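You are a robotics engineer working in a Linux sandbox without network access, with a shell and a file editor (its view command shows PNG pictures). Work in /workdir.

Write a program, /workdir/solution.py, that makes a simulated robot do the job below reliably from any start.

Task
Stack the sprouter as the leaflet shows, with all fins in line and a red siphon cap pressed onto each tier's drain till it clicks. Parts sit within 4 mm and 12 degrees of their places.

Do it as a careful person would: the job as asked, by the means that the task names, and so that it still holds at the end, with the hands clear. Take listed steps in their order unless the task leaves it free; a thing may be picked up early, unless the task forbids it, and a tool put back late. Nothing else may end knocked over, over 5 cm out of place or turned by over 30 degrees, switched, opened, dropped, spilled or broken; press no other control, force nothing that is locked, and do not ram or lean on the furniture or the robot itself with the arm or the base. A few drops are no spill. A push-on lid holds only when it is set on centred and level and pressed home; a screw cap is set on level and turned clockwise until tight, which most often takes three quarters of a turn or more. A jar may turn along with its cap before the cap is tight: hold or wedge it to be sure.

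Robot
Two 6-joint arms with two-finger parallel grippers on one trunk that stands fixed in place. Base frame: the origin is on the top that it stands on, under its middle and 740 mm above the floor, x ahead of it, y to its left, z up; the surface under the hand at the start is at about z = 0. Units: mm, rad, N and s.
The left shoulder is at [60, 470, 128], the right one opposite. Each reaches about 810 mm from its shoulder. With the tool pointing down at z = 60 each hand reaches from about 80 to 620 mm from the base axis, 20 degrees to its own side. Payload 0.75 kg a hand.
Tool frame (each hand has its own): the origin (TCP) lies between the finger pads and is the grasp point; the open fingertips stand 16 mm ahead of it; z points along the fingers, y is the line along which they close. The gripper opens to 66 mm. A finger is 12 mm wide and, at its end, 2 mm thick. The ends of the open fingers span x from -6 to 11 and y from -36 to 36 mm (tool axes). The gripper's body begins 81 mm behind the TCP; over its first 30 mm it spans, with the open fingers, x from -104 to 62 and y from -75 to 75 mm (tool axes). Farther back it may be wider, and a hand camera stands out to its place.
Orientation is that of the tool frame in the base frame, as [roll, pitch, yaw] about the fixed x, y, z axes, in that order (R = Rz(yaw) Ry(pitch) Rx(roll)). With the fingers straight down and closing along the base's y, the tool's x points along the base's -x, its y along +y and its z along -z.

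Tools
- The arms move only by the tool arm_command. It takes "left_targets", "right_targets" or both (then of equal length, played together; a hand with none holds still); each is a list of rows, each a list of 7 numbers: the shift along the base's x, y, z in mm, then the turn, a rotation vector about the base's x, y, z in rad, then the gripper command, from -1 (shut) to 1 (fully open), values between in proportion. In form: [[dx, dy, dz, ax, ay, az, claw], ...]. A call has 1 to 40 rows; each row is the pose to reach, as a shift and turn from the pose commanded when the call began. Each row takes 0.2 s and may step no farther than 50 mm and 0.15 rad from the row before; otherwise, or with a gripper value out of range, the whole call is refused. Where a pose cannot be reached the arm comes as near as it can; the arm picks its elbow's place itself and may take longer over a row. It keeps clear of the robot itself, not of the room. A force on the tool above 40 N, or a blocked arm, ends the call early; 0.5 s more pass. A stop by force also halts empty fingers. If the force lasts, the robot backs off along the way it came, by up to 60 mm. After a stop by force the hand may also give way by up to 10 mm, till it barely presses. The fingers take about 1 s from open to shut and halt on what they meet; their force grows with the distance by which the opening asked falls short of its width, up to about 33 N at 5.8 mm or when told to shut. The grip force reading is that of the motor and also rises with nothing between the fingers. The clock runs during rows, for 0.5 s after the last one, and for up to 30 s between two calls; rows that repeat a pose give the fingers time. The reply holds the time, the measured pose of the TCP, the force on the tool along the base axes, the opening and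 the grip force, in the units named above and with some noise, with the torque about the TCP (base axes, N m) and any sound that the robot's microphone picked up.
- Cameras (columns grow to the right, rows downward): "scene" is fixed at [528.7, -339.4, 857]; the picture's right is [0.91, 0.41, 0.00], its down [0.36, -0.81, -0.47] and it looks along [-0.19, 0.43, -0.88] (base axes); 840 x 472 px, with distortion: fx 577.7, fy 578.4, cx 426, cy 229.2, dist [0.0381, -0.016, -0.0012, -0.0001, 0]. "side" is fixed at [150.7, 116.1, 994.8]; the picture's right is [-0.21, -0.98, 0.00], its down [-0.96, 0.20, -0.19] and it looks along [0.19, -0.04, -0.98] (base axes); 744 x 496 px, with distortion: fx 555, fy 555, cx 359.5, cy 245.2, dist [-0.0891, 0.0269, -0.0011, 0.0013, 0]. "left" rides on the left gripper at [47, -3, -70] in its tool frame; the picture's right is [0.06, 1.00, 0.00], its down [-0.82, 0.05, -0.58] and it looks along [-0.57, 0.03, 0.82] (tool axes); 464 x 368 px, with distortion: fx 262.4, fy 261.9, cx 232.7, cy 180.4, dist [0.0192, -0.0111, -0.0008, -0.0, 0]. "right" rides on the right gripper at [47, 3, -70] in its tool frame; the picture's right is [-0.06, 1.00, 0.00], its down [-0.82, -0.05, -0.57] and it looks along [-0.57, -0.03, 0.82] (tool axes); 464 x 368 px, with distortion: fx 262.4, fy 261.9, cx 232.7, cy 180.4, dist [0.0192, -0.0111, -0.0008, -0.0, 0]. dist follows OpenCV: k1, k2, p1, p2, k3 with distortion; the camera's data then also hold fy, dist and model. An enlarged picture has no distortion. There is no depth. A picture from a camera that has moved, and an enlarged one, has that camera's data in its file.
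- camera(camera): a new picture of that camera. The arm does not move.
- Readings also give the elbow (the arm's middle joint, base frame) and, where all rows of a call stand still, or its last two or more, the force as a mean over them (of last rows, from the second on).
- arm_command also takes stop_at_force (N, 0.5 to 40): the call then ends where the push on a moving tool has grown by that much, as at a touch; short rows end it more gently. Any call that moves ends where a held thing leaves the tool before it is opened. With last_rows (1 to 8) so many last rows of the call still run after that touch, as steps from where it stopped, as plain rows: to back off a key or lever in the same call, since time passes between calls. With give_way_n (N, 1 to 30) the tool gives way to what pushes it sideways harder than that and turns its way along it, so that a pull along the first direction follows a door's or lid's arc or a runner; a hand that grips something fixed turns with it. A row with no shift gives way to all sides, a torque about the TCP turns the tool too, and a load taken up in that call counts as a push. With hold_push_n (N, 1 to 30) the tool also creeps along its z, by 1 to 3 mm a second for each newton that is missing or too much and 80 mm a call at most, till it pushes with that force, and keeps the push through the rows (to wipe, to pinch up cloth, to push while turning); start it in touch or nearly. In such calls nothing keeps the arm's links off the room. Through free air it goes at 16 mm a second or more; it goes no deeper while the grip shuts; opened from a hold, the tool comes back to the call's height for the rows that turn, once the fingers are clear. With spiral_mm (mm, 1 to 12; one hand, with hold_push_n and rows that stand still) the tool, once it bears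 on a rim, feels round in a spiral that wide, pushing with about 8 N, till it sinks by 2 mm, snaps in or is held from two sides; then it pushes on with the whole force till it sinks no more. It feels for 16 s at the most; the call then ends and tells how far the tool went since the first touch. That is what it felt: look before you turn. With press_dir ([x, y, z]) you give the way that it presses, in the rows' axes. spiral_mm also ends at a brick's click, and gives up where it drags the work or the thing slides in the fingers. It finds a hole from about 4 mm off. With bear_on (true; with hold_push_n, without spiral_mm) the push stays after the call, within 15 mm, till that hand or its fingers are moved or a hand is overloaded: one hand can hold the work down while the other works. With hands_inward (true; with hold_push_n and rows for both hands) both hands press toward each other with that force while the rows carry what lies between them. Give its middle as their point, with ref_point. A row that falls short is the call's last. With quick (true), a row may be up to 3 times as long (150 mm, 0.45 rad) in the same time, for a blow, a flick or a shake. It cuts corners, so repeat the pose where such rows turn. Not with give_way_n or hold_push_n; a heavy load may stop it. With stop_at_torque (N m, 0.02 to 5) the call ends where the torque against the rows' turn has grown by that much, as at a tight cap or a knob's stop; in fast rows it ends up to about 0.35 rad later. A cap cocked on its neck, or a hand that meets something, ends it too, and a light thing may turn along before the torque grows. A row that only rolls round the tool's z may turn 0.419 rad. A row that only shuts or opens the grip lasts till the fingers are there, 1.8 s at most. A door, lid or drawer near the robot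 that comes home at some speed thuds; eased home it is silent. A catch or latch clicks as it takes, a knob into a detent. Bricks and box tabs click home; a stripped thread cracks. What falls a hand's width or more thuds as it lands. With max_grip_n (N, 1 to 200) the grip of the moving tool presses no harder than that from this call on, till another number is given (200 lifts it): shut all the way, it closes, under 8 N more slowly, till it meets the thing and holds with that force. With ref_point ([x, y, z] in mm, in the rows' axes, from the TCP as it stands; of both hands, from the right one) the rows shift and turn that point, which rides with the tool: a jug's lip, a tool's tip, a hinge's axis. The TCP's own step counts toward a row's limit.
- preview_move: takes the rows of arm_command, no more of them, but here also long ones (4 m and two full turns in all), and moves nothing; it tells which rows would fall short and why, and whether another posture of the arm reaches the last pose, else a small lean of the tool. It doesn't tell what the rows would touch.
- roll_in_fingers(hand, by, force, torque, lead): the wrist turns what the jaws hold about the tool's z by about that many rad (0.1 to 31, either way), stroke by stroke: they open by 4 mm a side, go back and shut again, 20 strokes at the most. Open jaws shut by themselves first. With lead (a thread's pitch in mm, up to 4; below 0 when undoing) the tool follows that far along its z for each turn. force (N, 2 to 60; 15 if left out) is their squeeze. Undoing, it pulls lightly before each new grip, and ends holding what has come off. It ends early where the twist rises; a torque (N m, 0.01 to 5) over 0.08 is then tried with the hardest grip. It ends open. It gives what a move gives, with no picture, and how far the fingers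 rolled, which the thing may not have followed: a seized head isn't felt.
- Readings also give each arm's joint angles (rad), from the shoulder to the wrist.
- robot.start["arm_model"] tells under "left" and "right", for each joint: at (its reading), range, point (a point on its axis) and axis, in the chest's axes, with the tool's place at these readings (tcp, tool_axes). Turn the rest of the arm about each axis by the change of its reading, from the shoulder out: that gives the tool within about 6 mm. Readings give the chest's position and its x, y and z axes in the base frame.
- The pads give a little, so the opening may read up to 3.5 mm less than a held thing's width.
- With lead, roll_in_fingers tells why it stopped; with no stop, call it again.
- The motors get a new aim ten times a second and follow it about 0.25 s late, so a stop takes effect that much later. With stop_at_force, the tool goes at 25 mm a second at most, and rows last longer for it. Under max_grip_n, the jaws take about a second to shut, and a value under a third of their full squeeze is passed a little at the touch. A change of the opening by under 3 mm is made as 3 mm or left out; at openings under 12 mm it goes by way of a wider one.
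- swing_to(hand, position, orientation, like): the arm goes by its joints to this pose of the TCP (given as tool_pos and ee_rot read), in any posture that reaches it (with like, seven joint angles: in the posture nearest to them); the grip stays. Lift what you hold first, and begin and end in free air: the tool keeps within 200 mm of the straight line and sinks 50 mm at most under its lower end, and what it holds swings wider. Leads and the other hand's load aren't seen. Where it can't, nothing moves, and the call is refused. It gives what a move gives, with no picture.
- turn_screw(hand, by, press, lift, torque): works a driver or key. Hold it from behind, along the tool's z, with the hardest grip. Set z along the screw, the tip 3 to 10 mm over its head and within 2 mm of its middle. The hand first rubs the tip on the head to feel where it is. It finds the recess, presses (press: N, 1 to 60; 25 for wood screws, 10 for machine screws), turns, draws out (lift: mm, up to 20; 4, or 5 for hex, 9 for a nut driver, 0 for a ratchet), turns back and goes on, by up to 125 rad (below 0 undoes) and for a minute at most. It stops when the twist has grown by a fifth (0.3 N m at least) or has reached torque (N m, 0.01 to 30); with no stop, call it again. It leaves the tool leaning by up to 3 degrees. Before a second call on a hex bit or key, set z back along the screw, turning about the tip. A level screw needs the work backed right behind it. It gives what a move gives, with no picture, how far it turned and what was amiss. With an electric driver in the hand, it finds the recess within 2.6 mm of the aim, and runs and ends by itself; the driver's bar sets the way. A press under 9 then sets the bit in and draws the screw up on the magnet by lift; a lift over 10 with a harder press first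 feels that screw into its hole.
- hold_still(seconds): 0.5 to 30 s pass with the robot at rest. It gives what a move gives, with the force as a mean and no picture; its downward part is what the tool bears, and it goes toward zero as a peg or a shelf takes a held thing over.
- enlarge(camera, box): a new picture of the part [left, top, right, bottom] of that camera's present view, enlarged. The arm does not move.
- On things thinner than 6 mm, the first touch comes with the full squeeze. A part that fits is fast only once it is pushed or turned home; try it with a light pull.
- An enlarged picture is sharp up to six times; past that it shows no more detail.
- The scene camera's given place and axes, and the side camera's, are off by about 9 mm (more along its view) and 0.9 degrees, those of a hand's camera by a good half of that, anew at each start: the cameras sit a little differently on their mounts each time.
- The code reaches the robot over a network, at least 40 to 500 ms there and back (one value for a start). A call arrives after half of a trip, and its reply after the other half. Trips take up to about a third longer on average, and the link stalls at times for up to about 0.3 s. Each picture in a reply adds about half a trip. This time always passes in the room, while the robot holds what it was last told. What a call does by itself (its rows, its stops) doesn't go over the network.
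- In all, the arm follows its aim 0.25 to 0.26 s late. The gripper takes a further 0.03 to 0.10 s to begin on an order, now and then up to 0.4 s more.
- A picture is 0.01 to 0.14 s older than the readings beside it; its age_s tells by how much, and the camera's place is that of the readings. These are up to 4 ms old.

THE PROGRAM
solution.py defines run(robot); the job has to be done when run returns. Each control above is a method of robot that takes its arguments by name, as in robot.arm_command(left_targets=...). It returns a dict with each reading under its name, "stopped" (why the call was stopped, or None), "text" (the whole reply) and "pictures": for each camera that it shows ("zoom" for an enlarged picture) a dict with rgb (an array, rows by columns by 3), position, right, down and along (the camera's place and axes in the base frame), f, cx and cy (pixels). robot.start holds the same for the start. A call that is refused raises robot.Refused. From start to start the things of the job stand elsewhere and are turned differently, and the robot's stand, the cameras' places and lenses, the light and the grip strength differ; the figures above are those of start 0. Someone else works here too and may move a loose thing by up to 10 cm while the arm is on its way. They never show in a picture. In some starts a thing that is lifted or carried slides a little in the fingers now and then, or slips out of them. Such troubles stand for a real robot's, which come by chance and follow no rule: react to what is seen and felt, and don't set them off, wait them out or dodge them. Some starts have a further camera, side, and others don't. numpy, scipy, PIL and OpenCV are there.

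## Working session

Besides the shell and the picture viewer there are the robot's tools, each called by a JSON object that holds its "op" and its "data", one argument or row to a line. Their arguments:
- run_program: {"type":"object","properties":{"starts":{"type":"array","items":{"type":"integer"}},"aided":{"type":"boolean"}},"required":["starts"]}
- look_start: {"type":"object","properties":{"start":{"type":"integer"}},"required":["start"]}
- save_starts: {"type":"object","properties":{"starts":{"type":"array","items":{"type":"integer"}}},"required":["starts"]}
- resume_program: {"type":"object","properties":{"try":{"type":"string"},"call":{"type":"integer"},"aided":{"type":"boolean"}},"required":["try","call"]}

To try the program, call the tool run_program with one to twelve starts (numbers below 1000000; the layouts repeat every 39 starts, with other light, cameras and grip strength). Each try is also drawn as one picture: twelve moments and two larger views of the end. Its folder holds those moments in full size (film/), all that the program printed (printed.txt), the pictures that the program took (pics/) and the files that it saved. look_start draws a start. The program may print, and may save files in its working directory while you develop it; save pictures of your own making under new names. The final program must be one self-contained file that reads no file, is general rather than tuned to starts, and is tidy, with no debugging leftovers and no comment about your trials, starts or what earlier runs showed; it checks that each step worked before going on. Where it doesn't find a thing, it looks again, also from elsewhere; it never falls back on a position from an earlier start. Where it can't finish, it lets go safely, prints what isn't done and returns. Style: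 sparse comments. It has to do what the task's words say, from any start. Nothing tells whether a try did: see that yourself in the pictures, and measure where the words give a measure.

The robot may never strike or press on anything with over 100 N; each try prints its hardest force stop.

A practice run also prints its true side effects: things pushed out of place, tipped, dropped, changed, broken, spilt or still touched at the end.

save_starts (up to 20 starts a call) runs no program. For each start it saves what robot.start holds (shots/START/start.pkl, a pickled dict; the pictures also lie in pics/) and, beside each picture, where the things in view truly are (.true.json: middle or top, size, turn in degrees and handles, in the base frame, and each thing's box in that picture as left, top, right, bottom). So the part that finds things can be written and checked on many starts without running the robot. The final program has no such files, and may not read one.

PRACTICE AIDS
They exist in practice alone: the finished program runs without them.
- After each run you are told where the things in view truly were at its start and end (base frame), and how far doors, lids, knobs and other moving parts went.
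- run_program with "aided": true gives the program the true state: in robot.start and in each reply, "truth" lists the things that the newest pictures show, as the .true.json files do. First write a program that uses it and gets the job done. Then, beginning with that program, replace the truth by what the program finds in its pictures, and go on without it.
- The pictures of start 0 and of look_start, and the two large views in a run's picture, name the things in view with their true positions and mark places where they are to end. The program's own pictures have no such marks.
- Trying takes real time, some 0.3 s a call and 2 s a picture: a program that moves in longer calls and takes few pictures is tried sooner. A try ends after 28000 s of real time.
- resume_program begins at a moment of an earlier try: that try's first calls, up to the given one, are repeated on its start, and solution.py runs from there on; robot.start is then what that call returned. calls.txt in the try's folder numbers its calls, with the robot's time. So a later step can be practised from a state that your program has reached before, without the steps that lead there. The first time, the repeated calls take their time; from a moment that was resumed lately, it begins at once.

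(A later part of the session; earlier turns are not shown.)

```bash
cd /workdir; ls; wc -l src/*.py; cat build.sh
```

```text
__pycache__
build.sh
cal.pkl
cam.py
col.py
dev.py
e1.py
e2.py
e3.py
e4.py
e5.py
ed.py
err0.py
err1.py
f2.py
fing.py
fit0.py
fr.py
geo.pkl
geo0.py
geo1.py
geo2.py
jgo.py
jl.py
kin.py
lib.py
lv.py
mkset.py
mont.py
ov.py
pics
q1.py
q10.py
q11.py
q12.py
q13.py
q2.py
q20.py
q21.py
q22.py
q23.py
q24.py
q25.py
q26.py
q27.py
q3.py
q4.py
q5.py
q6.py
q7.py
q8.py
q9.py
runs
rv.py
set.pkl
shots
sm.py
solution.py
src
src_bak_ctx3
src_bak_ctx4
start0
stiff.py
t1.py
t10.py
t11.py
t12.py
t2.py
t3.py
t4.py
t5.py
t6.py
t7.py
t8.py
t9.py
tr.py
v
v1.py
x0.py
x0s.py
x1.py
x20.py
zs.py
   51 src/devwrap.py
  174 src/p0_base.py
  427 src/p1_vision.py
  397 src/p2_arm.py
  129 src/p3_calib.py
  182 src/p4_plan.py
  218 src/p5_scout.py
  294 src/p6_job.py
 1872 total
#!/bin/bash
# build.sh            final program
# build.sh dev [x.py] with logging (and an experiment's run)
cd /workdir
if [ "$1" = dev ]; then cat src/p[0-9]*.py $2 src/devwrap.py > solution.py; else cat src/p[0-9]*.py | grep -v '#D$' > solution.py; fi
python3 -m py_compile solution.py && wc -l solution.py
```

```bash
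cd /workdir; cat src/p5_scout.py
```

```text
# ---------------------------------------------------------------- finding and measuring

def level(pose, z):
    return upright([*pose.pos[:2], z], pose.yaw)


def rests_at(pose, z):
    """Whether a part lies flat at this height, with no side raised."""
    return abs(pose.pos[2] - z) < 3 and pose.pos[2] - z + RADIUS * pose.tilt < 3.8


def in_plain_view(view, name, pose):
    rim = view.project(pose.apply(circle(RADIUS, HEIGHT[name])))
    return unit(view.pose.pos - pose.pos)[2] > 0.6 and view.shows(rim).mean() > 0.7


class Scout:
    """Keeps the room's model true to what the cameras show. One arm is out at a time."""

    def __init__(self, robot):
        self.robot, self.room = robot, Room()
        self.things = self.room.things
        self.arms = [Arm(robot, hand, self.room) for hand in SHOULDER]
        self.cameras = {name: given_pose(picture) for name, picture in robot.start["pictures"].items()
                        if name in ("scene", "side")}
        self.stacked, self.caps, self.cap_numbers = ["dish"], [], itertools.count(1)

    def use(self, arm):
        for other in self.arms:
            other.reluctance = float(other is not arm)
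            if other is not arm:
                other.park()
        return arm

    def nearest_arm(self, point):
        return min(self.arms, key=lambda arm: norm(SHOULDER[arm.hand] - point) + 90 * arm.reluctance)

    def fixed_views(self):
        self.use(None)
        return [View(self.robot.camera(camera=name)["pictures"][name], pose) for name, pose in self.cameras.items()]

    def survey(self, near):
        """Views of the whole table, the nearest first."""
        yield from self.fixed_views()
        for point in sorted(grid((180, 350, 520), (-170, -10, 150, 310, 470), [0]), key=lambda p: norm(p - near)):
            with contextlib.suppress(Trouble):
                yield self.use(self.nearest_arm(point)).view_from_above(point, 330)

    def prepare(self):
        views = self.fixed_views()
        self.things.update(consensus([sightings(view) for view in views]))
        self.room.fence_in()
        arms = self.arms[::-1]
        pictures, places = zip(*(calibrate(self.use(arm)) for arm in arms))
        self.things.update(tie_together(arms, places))
        for name, view in zip(list(self.cameras), views):
            self.cameras[name] = view.pose = aligned_camera(view, self.things)
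        views += [arm.view_of(picture) for arm, taken in zip(arms, pictures) for picture in taken]
        leaflet, fit = find_leaflet(views)
        note("leaflet", flat(leaflet), fit)  #D
        self.room.leaflet = leaflet if fit > 0.25 else None
        self.room.fence_in()
        for name in set(self.things) - {"lid"}:
            nearest = sorted(views, key=lambda view: norm(view.pose.pos - self.things[name].pos))[:6]
            self.things[name] = max((find_fin(view, name, self.things[name]) for view in nearest),
                                    key=lambda found: found[1])[0]
        self.list_caps(views, len(TIERS))

    def record(self, name, pose):
        """Notes a part's pose; the stack moves as one."""
        for part in self.stacked if name in self.stacked else [name]:
            self.things[part] = level(pose, nest_height(part)) if name in self.stacked else pose

    def sight(self, view, name, middle, half_size):
        """A part's place in a view, on the table or, if it may be there, on the stack."""
        heights = {nest_height(name)} if name in self.stacked else {0.0}
        if PARTS.index(name) == len(self.stacked):
            heights.add(nest_height(name))
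        found = [(*find_body(view, name, middle, half_size, z), z) for z in heights]
        pose, fit, z = max(found, key=lambda hit: hit[1] - (0.03 * abs(hit[0].pos[2] - hit[2]) if hit[0] else 0))
        return pose and level(pose, z), fit

    def follow_moves(self, view):
        """Notes parts that now stand elsewhere."""
        for name in set(PARTS) & set(self.things) - set(self.stacked[:-1]):
            old = self.things[name]
            if view.shows(view.project(old.pos[None]))[0]:
                pose, fit = find_body(view, name, old.pos, (130, 130), old.pos[2])
                if fit > 0.7 and norm((pose.pos - old.pos)[:2]) > 14 and in_plain_view(view, name, pose):
                    self.record(name, level(pose if name == "lid" else find_fin(view, name, pose)[0], old.pos[2]))
                    note("moved", name, flat(self.things[name]))  #D

    def search(self, name):
        for view in self.survey(self.things[name].pos if name in self.things else WORK_MIDDLE):
            pose, fit = self.sight(view, name, WORK_MIDDLE, WORK_HALF)
            if fit > 0.6:
                note("found", name, flat(pose), fit)  #D
                return self.record(name, pose)
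        raise Trouble(f"the {name} part is not to be seen")

    def inspect_part(self, arm, name):
        """Measures a part from above; returns its pose as seen, tilted or not."""
        tried, swing = [], 0.05 * (name != "lid")
        while len(tried) < 5:
            aim = self.things[name].pos + 25 * UP
            view = self.use(arm).view_from_above(aim, 260, tried)
            tried.append(arm.joints)
            self.follow_moves(view)
            guess = self.things[name]
            if norm((guess.pos - aim)[:2]) > 35:
                continue
            close = arm.zoom(view, guess.pos + 25 * UP, 105)
            pose, fit = find_rim(close, name, guess, 16)
            if fit < 0.52:
                note("no rim", name, flat(pose), fit)  #D
                pose, fit = self.sight(view, name, guess.pos, (120, 120))
                note("sight", name, flat(pose), fit)  #D
                if fit > 0.45:
                    self.record(name, pose)
                continue
            pose, fin = (find_vents(close, pose), 1) if name == "lid" else find_fin(close, name, pose)
            seen, fit = fit_pose(close, top_shapes(name), pose, [1, 1, 2, 0.03, 0.03, swing], 2)
            note("inspect", name, flat(seen), fit, fin)  #D
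            if fit > 0.48 and fin > 0.35:
                z = 0.0 if on_table(seen) else nest_height(name)
                resting = fit_pose(close, top_shapes(name), level(seen, z), [2, 2, 0, 0, 0, swing], 2)[0]
                self.record(name, resting if rests_at(seen, z) else seen)
                return seen
        self.search(name)
        raise Trouble(f"the {name} part was not where it had been")

    def top_offset(self, view):
        """How far the stack's top stands off the dish's axis in a slanted view, or None."""
        top = self.stacked[-1]
        upper, upper_fit = fit_rim(view, top_shapes(top, False), self.things[top], [3, 3, 0, 0, 0, 0])
        for name in self.stacked:
            pose = level(upper, nest_height(name))
            view.hide(pose.apply(FIN_SHAPE), round(5 * view.scale(pose.pos)))
            if name != "dish":
                view.hide(pose.apply(body_shape(name)), 0)
        lower, lower_fit = fit_pose(view, body_shapes("dish"), level(upper, 0), [4, 4, 0, 0, 0, 0], 7)
        note("plumb", top, upper.pos - lower.pos, upper_fit, lower_fit)  #D
        return (upper.pos - lower.pos) * [1, 1, 0] if min(upper_fit, lower_fit) > 0.45 else None

    def plumb(self, arm):
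        """How far the stack's top stands off the dish's axis, as seen from two sides."""
        offsets, tried = [], []
        while len(tried) < 5:
            dish, top = self.things["dish"], self.things[self.stacked[-1]]
            view = self.use(arm).view_from_above(dish.pos + 20 * UP, 370, tried, (8,))
            tried.append(arm.joints)
            offset = self.top_offset(arm.zoom(view, (dish.pos + top.pos) / 2 + 30 * UP, 75 + 0.4 * top.pos[2]))
            offsets += [] if offset is None else [offset]
            if len(offsets) == 2:
                return np.mean(offsets, 0)
        raise Trouble("the side of the stack is not to be seen")

    def cap_spots(self, view):
        floors = {0.0} | {self.room.floor_under(self.things[name].pos) for name in PARTS if name in self.things}
        return [spot for floor in floors for spot in red_spots(view, floor + CAP_RADIUS)
                if np.all(np.abs(spot - WORK_MIDDLE)[:2] < np.add(WORK_HALF, 60))
                and self.room.floor_under(spot) == floor and self.room.in_sight(spot, view.pose.pos)]

    def add_cap(self, spot):
        self.caps.insert(0, f"cap {next(self.cap_numbers)}")
        self.things[self.caps[0]] = upright(spot)

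    def list_caps(self, views, count):
        """Takes the red spots on which most views agree for caps, to be confirmed from close by."""
        spots = [spot for view in views for spot in self.cap_spots(view)]
        while spots and len(self.caps) < count:
            group = max(([s for s in spots if norm(s - spot) < 12] for spot in spots), key=len)
            middle = np.median(group, 0)
            spots = [s for s in spots if norm(s - middle) >= 17]
            self.add_cap(middle)
            note("cap spot", middle, len(group))  #D
        self.caps.sort(key=lambda name: -self.room.changed(name).distance(self.things[name].pos[None])[0])

    def inspect_cap(self, name):
        """Measures a cap from above, or strikes it off the list if it isn't there."""
        others, tried = [self.things[other].pos for other in self.caps if other != name], []
        while len(tried) < 4:
            near = self.things[name].pos
            arm = self.use(self.nearest_arm(near))
            view = arm.view_from_above(near, 210, tried)
            tried.append(arm.joints)
            self.follow_moves(view)
            spots = [s for s in self.cap_spots(view) if all(norm(s - other) > 14 for other in others)]
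            spot = min(spots, key=lambda s: norm(s - near), default=None)
            if spot is None or norm(spot - near) > 200:
                note("no spot", name, spot)  #D
                continue
            if norm((spot - near)[:2]) > 35:
                note("spot moved", name, spot)  #D
                self.things[name] = upright(spot)
                continue
            pose, fit = fit_cap(arm.zoom(view, spot, 28), spot)
            note("inspect", name, pose and pose.pos, pose and pose.axis, fit)  #D
            if fit > 0.55:
                self.things[name] = pose
                return
        self.caps.remove(name)
        del self.things[name]
        raise Trouble("a cap was not where it had been")

    def confirm(self, arm, name, pose):
        """A last look from just over a thing; its refined pose."""
        view = arm.look()
        if name in PARTS:
            seen, fit = fit_rim(view, top_shapes(name), pose, [2, 2, 0.3, 0, 0, 0])
        else:
            seen, fit = fit_pose(arm.zoom(view, pose.pos, 28), cap_shapes(pose), pose, [2, 2, 0, 0, 0, 0.03], 4)
        note("confirm", name, seen.pos - pose.pos, fit)  #D
        if fit < 0.42 or norm(seen.pos - pose.pos) > 5:
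            raise Trouble(f"the {name} has moved")
        return seen
```

```bash
cd /workdir; cat src/p6_job.py
```

```text
# ---------------------------------------------------------------- the job

Load = collections.namedtuple("Load", "name arm grasp home")


class Job(Scout):
    def __init__(self, robot):
        super().__init__(robot)
        self.load, self.tries, self.fin_line = None, 0, 0.0
        self.steps = [(step, name) for name in PARTS[1:] for step in (self.stack, self.cap, self.centre)
                      if name in TIERS or step != self.cap]

    def is_held(self, arm, grasp):
        return max(grasp.width - 4, 0.8) < arm.gap < grasp.width + 1.5

    def pinch(self, name, move, shift=0.0):
        """Shuts the fingers on a thing, or this far beside it; returns the thing's pose."""
        arm, grasp = self.use(move.arm), move.grasp
        note("plan", name, arm.hand, move.cost, flat(move.start @ grasp.tool), flat(move.goal))  #D
        arm.opening = grasp.gap
        arm.approach(move.start @ grasp.tool, 42)
        pose = self.confirm(arm, name, move.start).shifted(shift)
        hold = pose @ grasp.tool
        arm.settle(hold.shifted(14 * UP), 1.5)
        arm.settle(hold, 0.9 if on_table(pose) else 0.6)
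        arm.grip(0)
        note("gripped", name, arm.gap, err(arm, hold))  #D
        if not self.is_held(arm, grasp):
            arm.grip(grasp.gap)
            raise Trouble(f"the {name} is not in the fingers")
        return pose

    def pick(self, name, move):
        arm, grasp, start = move.arm, move.grasp, self.pinch(name, move)
        centred = arm.pose @ Pose([0, arm.pose.local(start.apply(grasp.tool.pos))[1], 0])
        grasp = grasp._replace(tool=start.inverse() @ centred)
        self.load = Load(name, arm, grasp, start if on_table(start) else move.goal)
        arm.hold(name, grasp.tool.inverse())
        del self.things[name]

    def carry(self, goal):
        """Takes the load to a little above a pose."""
        name, arm, grasp, _ = self.load
        if name in PARTS:
            poses = carry_path(name, arm.pose @ grasp.tool.inverse(), goal, grasp.tool)
            arm.slide(poses[0], stride=15)
            spy(self, arm, name)  #D
            arm.slide(*poses[1:])
        else:
            arm.withdraw()
            spy(self, arm, name)  #D
            arm.approach(goal @ grasp.tool, 25 if on_table(goal) else 46)
        spy(self, arm, name)  #D
        if not self.is_held(arm, grasp):
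            raise Trouble(f"the {name} has slipped")

    def peek(self):
        """Looks past the held tier at the stack; how far that is from where it was measured."""
        name, arm, grasp, _ = self.load
        view, held, top = arm.look(), arm.pose @ grasp.tool.inverse(), self.stacked[-1]
        for shape in (body_shape(name), FIN_SHAPE):
            view.hide(np.r_[held.apply(shape), held.apply(shape) - 25 * UP], 4)
        seen, fit = fit_pose(view, top_shapes(top), self.things[top], [1.2, 1.2, 0, 0, 0, 0], 2.5)
        note("peek", top, seen.pos - self.things[top].pos, fit)  #D
        mark("peek", name=name, top=top, held=(held.pos, held.rot), pose=(self.things[top].pos, self.things[top].rot), n=self.robot.n)  #D
        if fit < 0.35:
            raise Trouble("the stack has moved")
        return seen.pos - self.things[top].pos

    def lower(self, goal, start):
        """Lowers the load onto a pose; how far above it the load came to rest."""
        arm, tool = self.load.arm, goal @ self.load.grasp.tool
        arm.settle(tool.shifted(start * UP), 2.0 if on_table(goal) else 0.7)
        height = arm.lower(tool)
        note("lowered", self.load.name, height, err(arm, tool))  #D
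        return height

    def release(self, pose):
        name, arm, grasp, _ = self.load
        arm.grip(grasp.gap)
        arm.load, self.load, self.things[name] = None, None, pose
        arm.withdraw()

    def put_down(self, goal):
        """A part may have slid down in the fingers, so its way down is felt from well above."""
        name, arm, grasp, _ = self.load
        self.carry(goal)
        if name in TIERS and not on_table(goal):
            goal = goal.shifted(self.peek())
            arm.slide((goal @ grasp.tool).shifted(headway(name) * UP))
        if self.lower(goal, headway(name) - 12 if name in PARTS else 12) > headway(name) - 20:
            raise Trouble(f"something is under the {name}")
        self.release(goal)

    def recover(self):
        """Puts down whatever is still held, where it came from if that can be done, and gets the hands clear."""
        out = [arm for arm in self.arms if not arm.parked]
        for attempt in range(5):
            with contextlib.suppress(Trouble):
                for arm in out:
                    arm.send([arm.aim] * 2)
                if not self.load:
                    for arm in out:
                        arm.withdraw()
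                    return
                name, arm, grasp, home = self.load
                if self.is_held(arm, grasp) and attempt < 3:
                    return self.put_down(home)
                here = arm.pose @ grasp.tool.inverse()
                rest = self.room.floor_under(here.pos) + (0 if name in PARTS else CAP_RADIUS)
                if self.is_held(arm, grasp) and attempt < 4:
                    arm.lower(arm.pose.shifted((rest - here.pos[2]) * UP))
                spy(self, arm, name)  #D
                return self.release(level(here, rest))

    def goals_of(self, name):
        """Where a part belongs: on the stack, with its fin or one of its vents over the dish's fin."""
        top = self.things[self.stacked[-1]]
        if name == TIERS[0] or abs(wrap(top.yaw - self.fin_line)) > 9 * DEG:
            self.fin_line = top.yaw
        return spun(upright([*top.pos[:2], nest_height(name)], self.fin_line), YAWS[::3] if name == "lid" else [0])

    def stack(self, name):
        """One try at setting a part on the stack; True once it is seen to sit there."""
        below = self.stacked[-1]
        for missing in {name, below} - set(self.things):
            self.search(missing)
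        self.inspect_part(self.nearest_arm(self.things[name].pos), name)
        if on_table(self.things[name]):
            move = plan_part(self.arms, name, self.goals_of(name), self.room)
        else:
            move = plan_set_aside(self.arms, name, self.room)
        if move and not on_table(move.goal):
            self.inspect_part(move.arm, below)
            move = plan_part([move.arm], name, self.goals_of(name), self.room)
        if move is None:
            raise Trouble(f"there is no way to carry the {name}")
        self.pick(name, move)
        self.put_down(move.goal)
        if on_table(move.goal):
            return False
        off = move.goal.inverse() @ self.inspect_part(move.arm, name)
        note("placed", name, flat(off))  #D
        spy(self, move.arm, name)  #D
        twist = wrap(off.yaw, math.pi / 4 if name == "lid" else 2 * math.pi)
        if not rests_at(off, 0) or norm(off.pos) > 8 or abs(twist) > 7 * DEG:
            raise Trouble(f"the {name} does not sit right")
        self.stacked.append(name)
        return True

    def centre(self, name):
        """Each part has some play in the next, so the top one is pinched back over the dish's axis."""
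        arm = self.nearest_arm(self.things[name].pos)
        if name in TIERS or self.tries:
            self.inspect_part(arm, name)
        offset, pose = self.plumb(arm), self.things[name]
        spy(self, arm, name)  #D
        if norm(offset) < (2.0 if self.tries < 2 else 3.0):
            return True
        self.tries += 1
        grasps = [grasp for grasp in part_grasps(name) if abs(unit(offset) @ pose.rot @ grasp.tool.rot[:, 1]) > 0.9]
        move = next(iter(picks(self.arms, [pose], grasps, self.room)), None)
        if move is None:
            raise Trouble(f"there is no way to shift the {name}")
        self.record(name, self.pinch(name, move, -offset))
        move.arm.grip(move.grasp.gap)
        move.arm.withdraw()
        return False

    def seat_of(self, tier):
        return self.things[tier] @ Pose(drain_of(tier) + (DRAIN_SEAT + CAP_HALF) * UP)

    def check_drain(self, arm, tier):
        view, seat = arm.look(), self.seat_of(tier)
        if likeness("red", view.sample(view.project(seat.apply(circle(4, CAP_HALF, 8))))).mean() > 0.5:
            self.add_cap(seat.pos)
            raise Trouble("a cap is on the drain already")

    def cap(self, tier):
        """One move of a cap toward a tier's drain; True once it has clicked home."""
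        if not self.caps:
            for view in self.survey(self.things[tier].pos):
                self.list_caps([view], 1)
                if self.caps:
                    break
            else:
                raise Trouble("no cap is to be seen")
        name = self.caps[0]
        self.inspect_cap(name)
        pose = self.things[name]
        if pose.tilt < 0.4 and norm((pose.pos - self.seat_of(tier).pos)[:2]) < 4:
            return self.push_home(name, tier)
        move = plan_cap(self.arms, name, self.seat_of(tier), self.room)
        if move and not on_table(move.goal):
            self.inspect_part(move.arm, tier)
            self.check_drain(move.arm, tier)
            move = plan_fitting([move.arm], name, self.seat_of(tier), self.room)
        if move is None:
            self.caps.append(self.caps.pop(0))
            raise Trouble("there is no way to take the cap")
        self.pick(name, move)
        if on_table(move.goal):
            self.put_down(move.goal)
            return False
        return self.fit(move.goal)

    def fit(self, seat):
        name, arm, grasp, _ = self.load
        top = seat.pos + (DRAIN_TOP - DRAIN_SEAT - CAP_HALF) * UP
        self.carry(seat)
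        hover, tool = arm.pose, seat @ grasp.tool
        arm.slide(tool @ Pose([-8, 0, 46 / tool.axis[2]]))
        bore = find_bore(arm.zoom(arm.look(), top + 10 * UP, 32), top)
        note("bore", None if bore is None else bore - top)  #D
        if bore is None:
            raise Trouble("the drain is not to be seen")
        arm.slide(hover)
        seat, arm.heard = seat.shifted(bore - top), ""
        if self.lower(seat, 16) > 5.5 and "snap" not in arm.heard:
            raise Trouble("the cap missed the drain")
        arm.press(grasp.tool.inverse().pos, 34)
        self.release(seat)
        spy(self, arm, name)  #D
        return "snap" in arm.heard and self.use_up(name)

    def push_home(self, name, tier):
        """Presses with shut fingertips on a cap that sits on its drain but has not clicked."""
        seat = level(self.things[name], self.seat_of(tier).pos[2])
        move = next(iter(picks(self.arms, spun(seat), PUSHING_GRASPS, self.room.changed(name))), None)
        if move is None:
            raise Trouble("there is no way to press the cap")
        arm = self.use(move.arm)
        arm.opening = 32
        arm.approach(move.start @ move.grasp.tool, 28)
        tool = self.confirm(arm, name, move.start) @ move.grasp.tool
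        arm.grip(0)
        arm.heard = ""
        arm.settle(tool.shifted(8 * UP))
        height = arm.lower(tool)
        note("pushing", height, err(arm, tool))  #D
        if abs(height) < 4:
            arm.press([TIP_MIDDLE, 0, TIP], 46)
            self.tries += 1
        arm.withdraw()
        spy(self, arm, name)  #D
        if "snap" not in arm.heard and self.tries < 3:
            return False
        if "snap" not in arm.heard:
            print(f"The {tier} tier's cap is pressed as hard as it may be, but no click was heard.")
        return self.use_up(name)

    def use_up(self, cap):
        self.caps.remove(cap)
        del self.things[cap]
        return True

    def work(self):
        self.prepare()
        while self.steps:
            step, name = self.steps[0]
            for _ in range(16):
                try:
                    if step(name):
                        break
                except Trouble as trouble:
                    print(f"Trying again: {trouble}.")
                    for arm in self.arms:
                        arm.shunned.append(arm.joints)
                    self.recover()
            else:
                raise Trouble("a step keeps failing")
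            self.steps.pop(0)
            self.tries = 0
            for arm in self.arms:
                arm.shunned.clear()

    def retire(self):
        self.recover()
        for arm in self.arms:
            with contextlib.suppress(Trouble):
                arm.park()


def run(robot):
    job = Job(robot)
    try:
        job.work()
        print("The sprouter is stacked and all three caps are on.")
    except Trouble as trouble:
        print(f"Stopped, since {trouble}. Not done:", ", ".join(f"{step.__name__} {name}" for step, name in job.steps))
    finally:
        job.retire()
```

```bash
cd /workdir; cat src/p0_base.py src/p3_calib.py src/devwrap.py
```

```text
"""Stacks the sprouter: dish, green tier, cap, yellow tier, cap, teal tier, cap, lid.

Lengths are in mm and angles in rad. The arms and cameras are first calibrated on the
parts themselves; every pose after that is measured again just before it is used.
"""
import collections
import contextlib
import copy
import functools
import itertools
import math

import cv2
import numpy as np
from scipy.spatial import ConvexHull
from scipy.spatial.transform import Rotation

DEG = math.pi / 180
UP = np.array([0.0, 0.0, 1.0])

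# A part's frame has its origin under its axis and x toward the fin.
TIERS = ("green", "yellow", "teal")
PARTS = ("dish", *TIERS, "lid")
RADIUS, WALL_RADIUS, MOUTH_RADIUS, FOOT_RADIUS, FOOT = 64.0, 62.5, 60.8, 58.5, 7.0
HEIGHT = {"dish": 40.0, "green": 42.0, "yellow": 42.0, "teal": 42.0, "lid": 9.0}
FIN_END, FIN_HALF, FIN_LOW, FIN_HIGH = 86.0, 3.8, 15.0, 39.3
DRAIN_ANGLE = {"green": 180 * DEG, "yellow": -60 * DEG, "teal": 60 * DEG}
DRAIN_OFFSET, DRAIN_TOP, DRAIN_SEAT, TIER_FLOOR = 31.0, 18.0, 7.5, 4.0
KNOB_RADIUS, KNOB_TOP, VENT_RING = 12.0, 33.0, 38.0
# A cap's frame has its origin in its middle and z toward the closed end.
CAP_RADIUS, CAP_HALF = 9.0, 12.5
# The leaflet's frame has its origin in the middle of its front foot and x toward its back.
LEAFLET_HALF, LEAFLET_TOP, LEAFLET_LEAN = 210.0, 264.0, 30 * DEG

WORK_MIDDLE, WORK_HALF = np.array([340.0, 130.0, 0.0]), (300, 430)
SHOULDER = {"left": np.array([60.0, 470.0, 128.0]), "right": np.array([60.0, -470.0, 128.0])}
UPPER_ARM, FOREARM, HAND, ELBOW_SET = 305.94, 300.0, 199.8, 0.1974
FULL_GAP, TIP, TIP_MIDDLE = 66.0, 16.7, 3.3


class Trouble(Exception):
    """A step went wrong in a way that a new attempt may mend."""


def rot_x(a):
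    c, s = math.cos(a), math.sin(a)
    return np.array([[1, 0, 0], [0, c, -s], [0, s, c]])


def rot_y(a):
    c, s = math.cos(a), math.sin(a)
    return np.array([[c, 0, s], [0, 1, 0], [-s, 0, c]])


def rot_z(a):
    c, s = math.cos(a), math.sin(a)
    return np.array([[c, -s, 0], [s, c, 0], [0, 0, 1]])


def turn(vector):
    return cv2.Rodrigues(np.array(vector, float))[0]


def turn_vector(rot):
    return Rotation.from_matrix(rot).as_rotvec()


def norm(v):
    return np.linalg.norm(v, axis=-1)


def unit(v):
    return v / (norm(v)[..., None] + 1e-12)


def wrap(angle, period=2 * math.pi):
    return (angle + period / 2) % period - period / 2


def bearing(v):
    return math.atan2(v[1], v[0])


def ray(angle):
    return np.array([math.cos(angle), math.sin(angle), 0.0])


def circle(radius, z, count=72):
    a = np.arange(count) * 2 * math.pi / count
    return np.c_[radius * np.cos(a), radius * np.sin(a), np.full(count, z)]


def grid(*ranges):
    return np.array(list(itertools.product(*ranges)), float)


class Pose:
    def __init__(self, pos=(0, 0, 0), rot=np.eye(3)):
        self.pos, self.rot = np.array(pos, float), np.array(rot, float)

    def __matmul__(self, other):
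        return Pose(self.apply(other.pos), self.rot @ other.rot)

    def apply(self, points):
        return np.asarray(points) @ self.rot.T + self.pos

    def local(self, points):
        return (np.asarray(points) - self.pos) @ self.rot

    def inverse(self):
        return Pose(-self.pos @ self.rot, self.rot.T)

    def shifted(self, shift):
        return Pose(self.pos + shift, self.rot)

    def nudged(self, six):
        return Pose(self.pos + six[:3], turn(six[3:]) @ self.rot)

    @property
    def yaw(self):
        return bearing(self.rot[:, 0])

    @property
    def axis(self):
        return self.rot[:, 2]

    @property
    def tilt(self):
        return math.acos(np.clip(self.rot[2, 2], -1, 1))


def upright(pos, yaw=0.0):
    return Pose(pos, rot_z(yaw))


def tool_down(yaw, lean=0.0):
    """Tool pointing down with its camera looking toward yaw, its tip leaning that way."""
    return rot_z(yaw) @ rot_y(-lean) @ np.diag([-1.0, 1.0, -1.0])


def links(hand, q):
    """Tool pose, elbow and wrist for six joint angles."""
    waist = rot_z(q[0])
    elbow = SHOULDER[hand] + waist @ rot_y(q[1] + ELBOW_SET)[:, 2] * UPPER_ARM
    forearm = waist @ rot_y(q[1] + q[2])
    wrist = elbow + forearm[:, 2] * FOREARM
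    rot = forearm @ rot_z(q[3]) @ rot_y(q[4]) @ rot_z(q[5])
    return Pose(wrist + rot[:, 2] * HAND, rot), elbow, wrist


def forward(hand, q):
    return links(hand, q)[0]


def inverse(hand, pose):
    """Joint angles with the elbow up; out of reach, those of the stretched arm."""
    w = pose.pos - pose.axis * HAND - SHOULDER[hand]
    d = min(max(math.hypot(*w), 20.0), UPPER_ARM + FOREARM - 1e-6)
    waist, line = math.atan2(w[1], w[0]), math.atan2(math.hypot(w[0], w[1]), w[2])
    upper = line - math.acos((UPPER_ARM ** 2 + d * d - FOREARM ** 2) / (2 * UPPER_ARM * d))
    fore = line + math.acos((FOREARM ** 2 + d * d - UPPER_ARM ** 2) / (2 * FOREARM * d))
    m = (rot_z(waist) @ rot_y(fore)).T @ pose.rot
    return np.array([waist, upper - ELBOW_SET, fore - upper + ELBOW_SET, math.atan2(m[1, 2], m[0, 2]),
                     math.acos(min(max(m[2, 2], -1), 1)), math.atan2(m[2, 1], -m[2, 0])])


def finger_section(side, gap, back):
    """The four corners of a finger, this far behind its tip, in the tool frame."""
    return grid((TIP_MIDDLE + 5 + 0.22 * back, TIP_MIDDLE - 5 - 0.323 * back),
                side * (gap / 2 + np.array([0.081 * back, 1.8 + 0.373 * back])), [TIP - back])


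def finger_shape(side, gap, length):
    return np.r_[finger_section(side, gap, 0), finger_section(side, gap, length)]


# ---------------------------------------------------------------- calibration

def sightings(view):
    found = {name: find_body(view, name, WORK_MIDDLE, WORK_HALF) for name in PARTS}
    return {name: hit for name, hit in found.items() if hit[1] > 0.45}


def consensus(seen):
    """For each part, the place on which most of its sightings agree."""
    places = {}
    for name in PARTS:
        hits = [found[name] for found in seen if name in found]
        votes = [[q ** 2 * (norm(other.pos - pose.pos) < 50) for other, q in hits] for pose, _ in hits]
        if hits:
            middle = np.average([pose.pos for pose, _ in hits], 0, max(votes, key=sum))
            places[name] = upright(middle * [1, 1, 0])
    return places


def varied_postures(arm, count, seed):
    """Postures that look at the parts and differ from each other as much as they can."""
    random, options = np.random.default_rng(seed + 1), []
    points = [WORK_MIDDLE] + [arm.room.things[name].pos for name in PARTS if name in arm.room.things]
    while len(options) < 150:
        a, b = random.integers(len(points), size=2)
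        point = 0.7 * points[a] + 0.3 * points[b] + random.normal(0, 25, 3) * [1, 1, 0]
        q = arm.reach(arm.vantage(point, random.uniform(-math.pi, math.pi), random.uniform(-30, 25) * DEG,
                                  random.uniform(260, 340)))
        if q is not None and q[4] > 0.55 and abs(q[3]) < 1.4 and arm.overhang(q, FULL_GAP) == 0:
            things, table = arm.clearance(q, FULL_GAP)
            if things > 55 and table > 120:
                options.append(q)
    chosen = [options[0]]
    while len(chosen) < count:
        chosen.append(max(options, key=lambda q: norm((q - np.array(chosen)) * [2, 2, 1.5, 1, 1.5, 0.5]).min()))
    return sorted(chosen, key=lambda q: q[5])


def adjust(arm, pictures, readings):
    """Fits joint offsets, the camera's mount and the parts' places to all pictures at once."""
    mounts = [read.inverse() @ given_pose(picture) for read, picture in zip(readings, pictures)]
    arm.given_mount = functools.reduce(lambda mean, k: between(mean, mounts[k], 1 / (k + 1)),
                                       range(len(mounts)), mounts[0])
    arm.offsets = np.zeros(6)
    fingers = fit_fingers(pictures, arm.given_mount)
    arm.mount = first_mount = fingers.view.pose
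    views = [arm.view_of(picture) for picture in pictures]
    postures = [inverse(arm.hand, view.tool) for view in views]
    seen = [sightings(view) for view in views]
    places = consensus(seen)
    names = list(places)

    def state(x):
        return (x[:6], first_mount.nudged(x[6:12]),
                {name: places[name].shifted([*shift, 0]) for name, shift in zip(names, x[12:].reshape(-1, 2))})

    def misfit(x):
        offsets, mount, parts = state(x)
        cameras = [forward(arm.hand, q + offsets) @ mount for q in postures]
        drift = np.mean([forward(arm.hand, q + offsets).pos - forward(arm.hand, q).pos for q in postures], 0)
        return np.concatenate([drift / 8, fingers.misfit(Pose(), mount)]
                              + [edges.misfit(parts[name], cameras[k]) for k, name, edges in matches])

    spread = [0.02] * 6 + [3] * 3 + [0.003] * 3 + [20] * 2 * len(names)
    matches = [(k, name, Edges(views[k], body_shapes(name), pose, 2)) for k, found in enumerate(seen)
               for name, (pose, _) in found.items() if norm(pose.pos - places[name].pos) < 50]
    x = None
    for softness in (10, 3, 1):
        x = solve(misfit, spread, softness, x)
    for reach in (4, 2, 2):
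        arm.offsets, arm.mount, parts = state(x)
        views = [arm.view_of(picture) for picture in pictures]
        matches = [(k, name, Edges(view, body_shapes(name), parts[name], reach))
                   for k, view in enumerate(views) for name in names]
        matches = [(k, name, edges) for k, name, edges in matches if edges.agreement(parts[name], within=reach) > 0.5]
        x = solve(misfit, spread, 0.2 * reach, x)
    arm.offsets, arm.mount, parts = state(x)
    good = [(k, name) for k, name, edges in matches
            if edges.agreement(parts[name], arm.view_of(pictures[k]).pose) > 0.45]
    return [pictures[k] for k in sorted({k for k, _ in good})], {name: parts[name] for _, name in good}


def calibrate(arm):
    """Calibrates an arm; returns the pictures that agree and the parts' places in them."""
    for seed in range(3):
        pictures, readings = [], []
        for q in varied_postures(arm, 9, seed):
            with contextlib.suppress(Trouble):
                arm.travel(q)
            pictures.append(arm.robot.camera(camera=arm.hand)["pictures"][arm.hand])
            readings.append(arm.read)
        pictures, parts = adjust(arm, pictures, readings)
        note("calibrated", arm.hand, len(pictures), arm.offsets / DEG, list(parts))  #D
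        if len(pictures) >= 7 and len(parts) >= 3:
            return pictures, parts
        arm.offsets = np.zeros(6)
    raise Trouble(f"the {arm.hand} camera does not see enough of the parts")


def tie_together(arms, places):
    """Turns both arms' frames about their waists until they agree on the parts; the parts' places."""
    def turned(k, angle):
        waist = Pose(SHOULDER[arms[k].hand])
        return {name: upright((waist @ upright([0, 0, 0], angle) @ waist.inverse()).apply(pose.pos))
                for name, pose in places[k].items()}

    def misfit(angles):
        first, second = turned(0, angles[0]), turned(1, angles[1])
        return np.ravel([first[name].pos - second[name].pos for name in first if name in second])

    angles = solve(misfit, [0.02] * 2, 1.5, solve(misfit, [0.02] * 2, 15))
    note("tied", angles / DEG, misfit(angles).reshape(-1, 3)[:, :2].ravel())  #D
    for arm, angle in zip(arms, angles):
        arm.offsets = arm.offsets + [angle, 0, 0, 0, 0, 0]
    return {**turned(0, angles[0]), **turned(1, angles[1])}


def aligned_camera(view, parts):
    """A fixed camera's pose, corrected on the parts that it shows."""
    matches = [(Edges(view, body_shapes(name), pose, 2), upright(parts[name].pos))
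               for name, (pose, _) in sightings(view).items() if name in parts and norm(pose.pos - parts[name].pos) < 60]

    def misfit(x):
        return np.concatenate([np.zeros(0)] + [edges.misfit(pose, view.pose.nudged(x)) for edges, pose in matches])

    spread = [9] * 3 + [0.016] * 3
    return view.pose.nudged(solve(misfit, spread, 1, solve(misfit, spread, 5)))


# ---- development only
import pickle, time, traceback
np.set_printoptions(precision=2, suppress=True, linewidth=170)
LOG = []
class Logged:
    def __init__(self, robot):
        self._r = robot; self.start = robot.start; self.Refused = robot.Refused; self.truth = robot.start.get('truth')
        LOG.append(('start', {}, robot.start)); self.n = 0
    def __getattr__(self, name):
        def call(**kw):
            r = getattr(self._r, name)(**kw); self.n += 1
            LOG.append((name, kw, r))
            if r.get('truth') is not None: self.truth = r['truth']
            return r
        return call
def mark(tag, **kw): LOG.append(('mark', dict(kw, tag=tag), {}))
def flat(p): return None if p is None else np.r_[p.pos, p.yaw / DEG, p.tilt / DEG]
def show_truth(robot, *words):
    robot.camera(camera='scene')
    for t in robot.truth or []:
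        if any(w in t['name'] for w in words): print('   T', t['name'], t['centre'], 'yaw', t.get('yaw'), 'tilt', t.get('tilt'), t.get('foot_top_z'))
def err(arm, goal): return np.r_[arm.pose.pos - goal.pos, turn_vector(arm.pose.rot @ goal.rot.T) / DEG]
NOTES = []; ROBOT = [None]
def note(*a):
    NOTES.append(f'[{ROBOT[0].n}] ' + ' '.join(str(np.round(x, 1) if isinstance(x, np.ndarray) else round(float(x), 2) if isinstance(x, (float, np.floating)) else x) for x in a))
def print(*a, _p=print, **k):
    NOTES.append(f'[{ROBOT[0].n}] ' + ' '.join(map(str, a))); _p(*a, **k)
def spy(job, arm, name):
    if job.robot.truth is None: return
    v = arm.look()
    if name not in PARTS and job.load: arm.zoom(v, arm.pose.apply([3, 0, 12]), 25)
    job.robot.camera(camera='scene')
    held = job.load and job.load.grasp.tool.inverse()
    mark('spy', name=name, tool=(arm.pose.pos, arm.pose.rot), held=held and (held.pos, held.rot), hand=arm.hand, gap=arm.gap, offsets=arm.offsets, mount=(arm.mount.pos, arm.mount.rot), given=(arm.given_mount.pos, arm.given_mount.rot))
    word = {'green': 'wheat', 'yellow': 'lentil', 'teal': 'radish', 'lid': 'lid'}.get(name, 'cap'); where = (arm.pose @ held).pos if held else job.things[name].pos
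    T = [t for t in job.robot.truth if word in t['name']]
    if T:
        t = min(T, key=lambda t: norm(np.array(t['centre']) - where)); note('   spy', name, where, 'true', t['centre'], t['yaw'], 'tilt', t['tilt'], t['foot_top_z'], 'gap', arm.gap)
_run = run
def run(robot):
    r = ROBOT[0] = Logged(robot)
    try: _run(r)
    except Exception: traceback.print_exc(file=__import__('sys').stdout)
    finally:
        print('calls', r.n); pickle.dump(LOG, open('log.pkl', 'wb')); open('notes.txt', 'w').write('\n'.join(NOTES) + '\n')
_view_of = Arm.view_of
def view_of(self, picture):
    v = _view_of(self, picture); picture['view'] = (v.pose.pos, v.pose.rot, self.gap, v.tool.pos, v.tool.rot); return v
Arm.view_of = view_of
```

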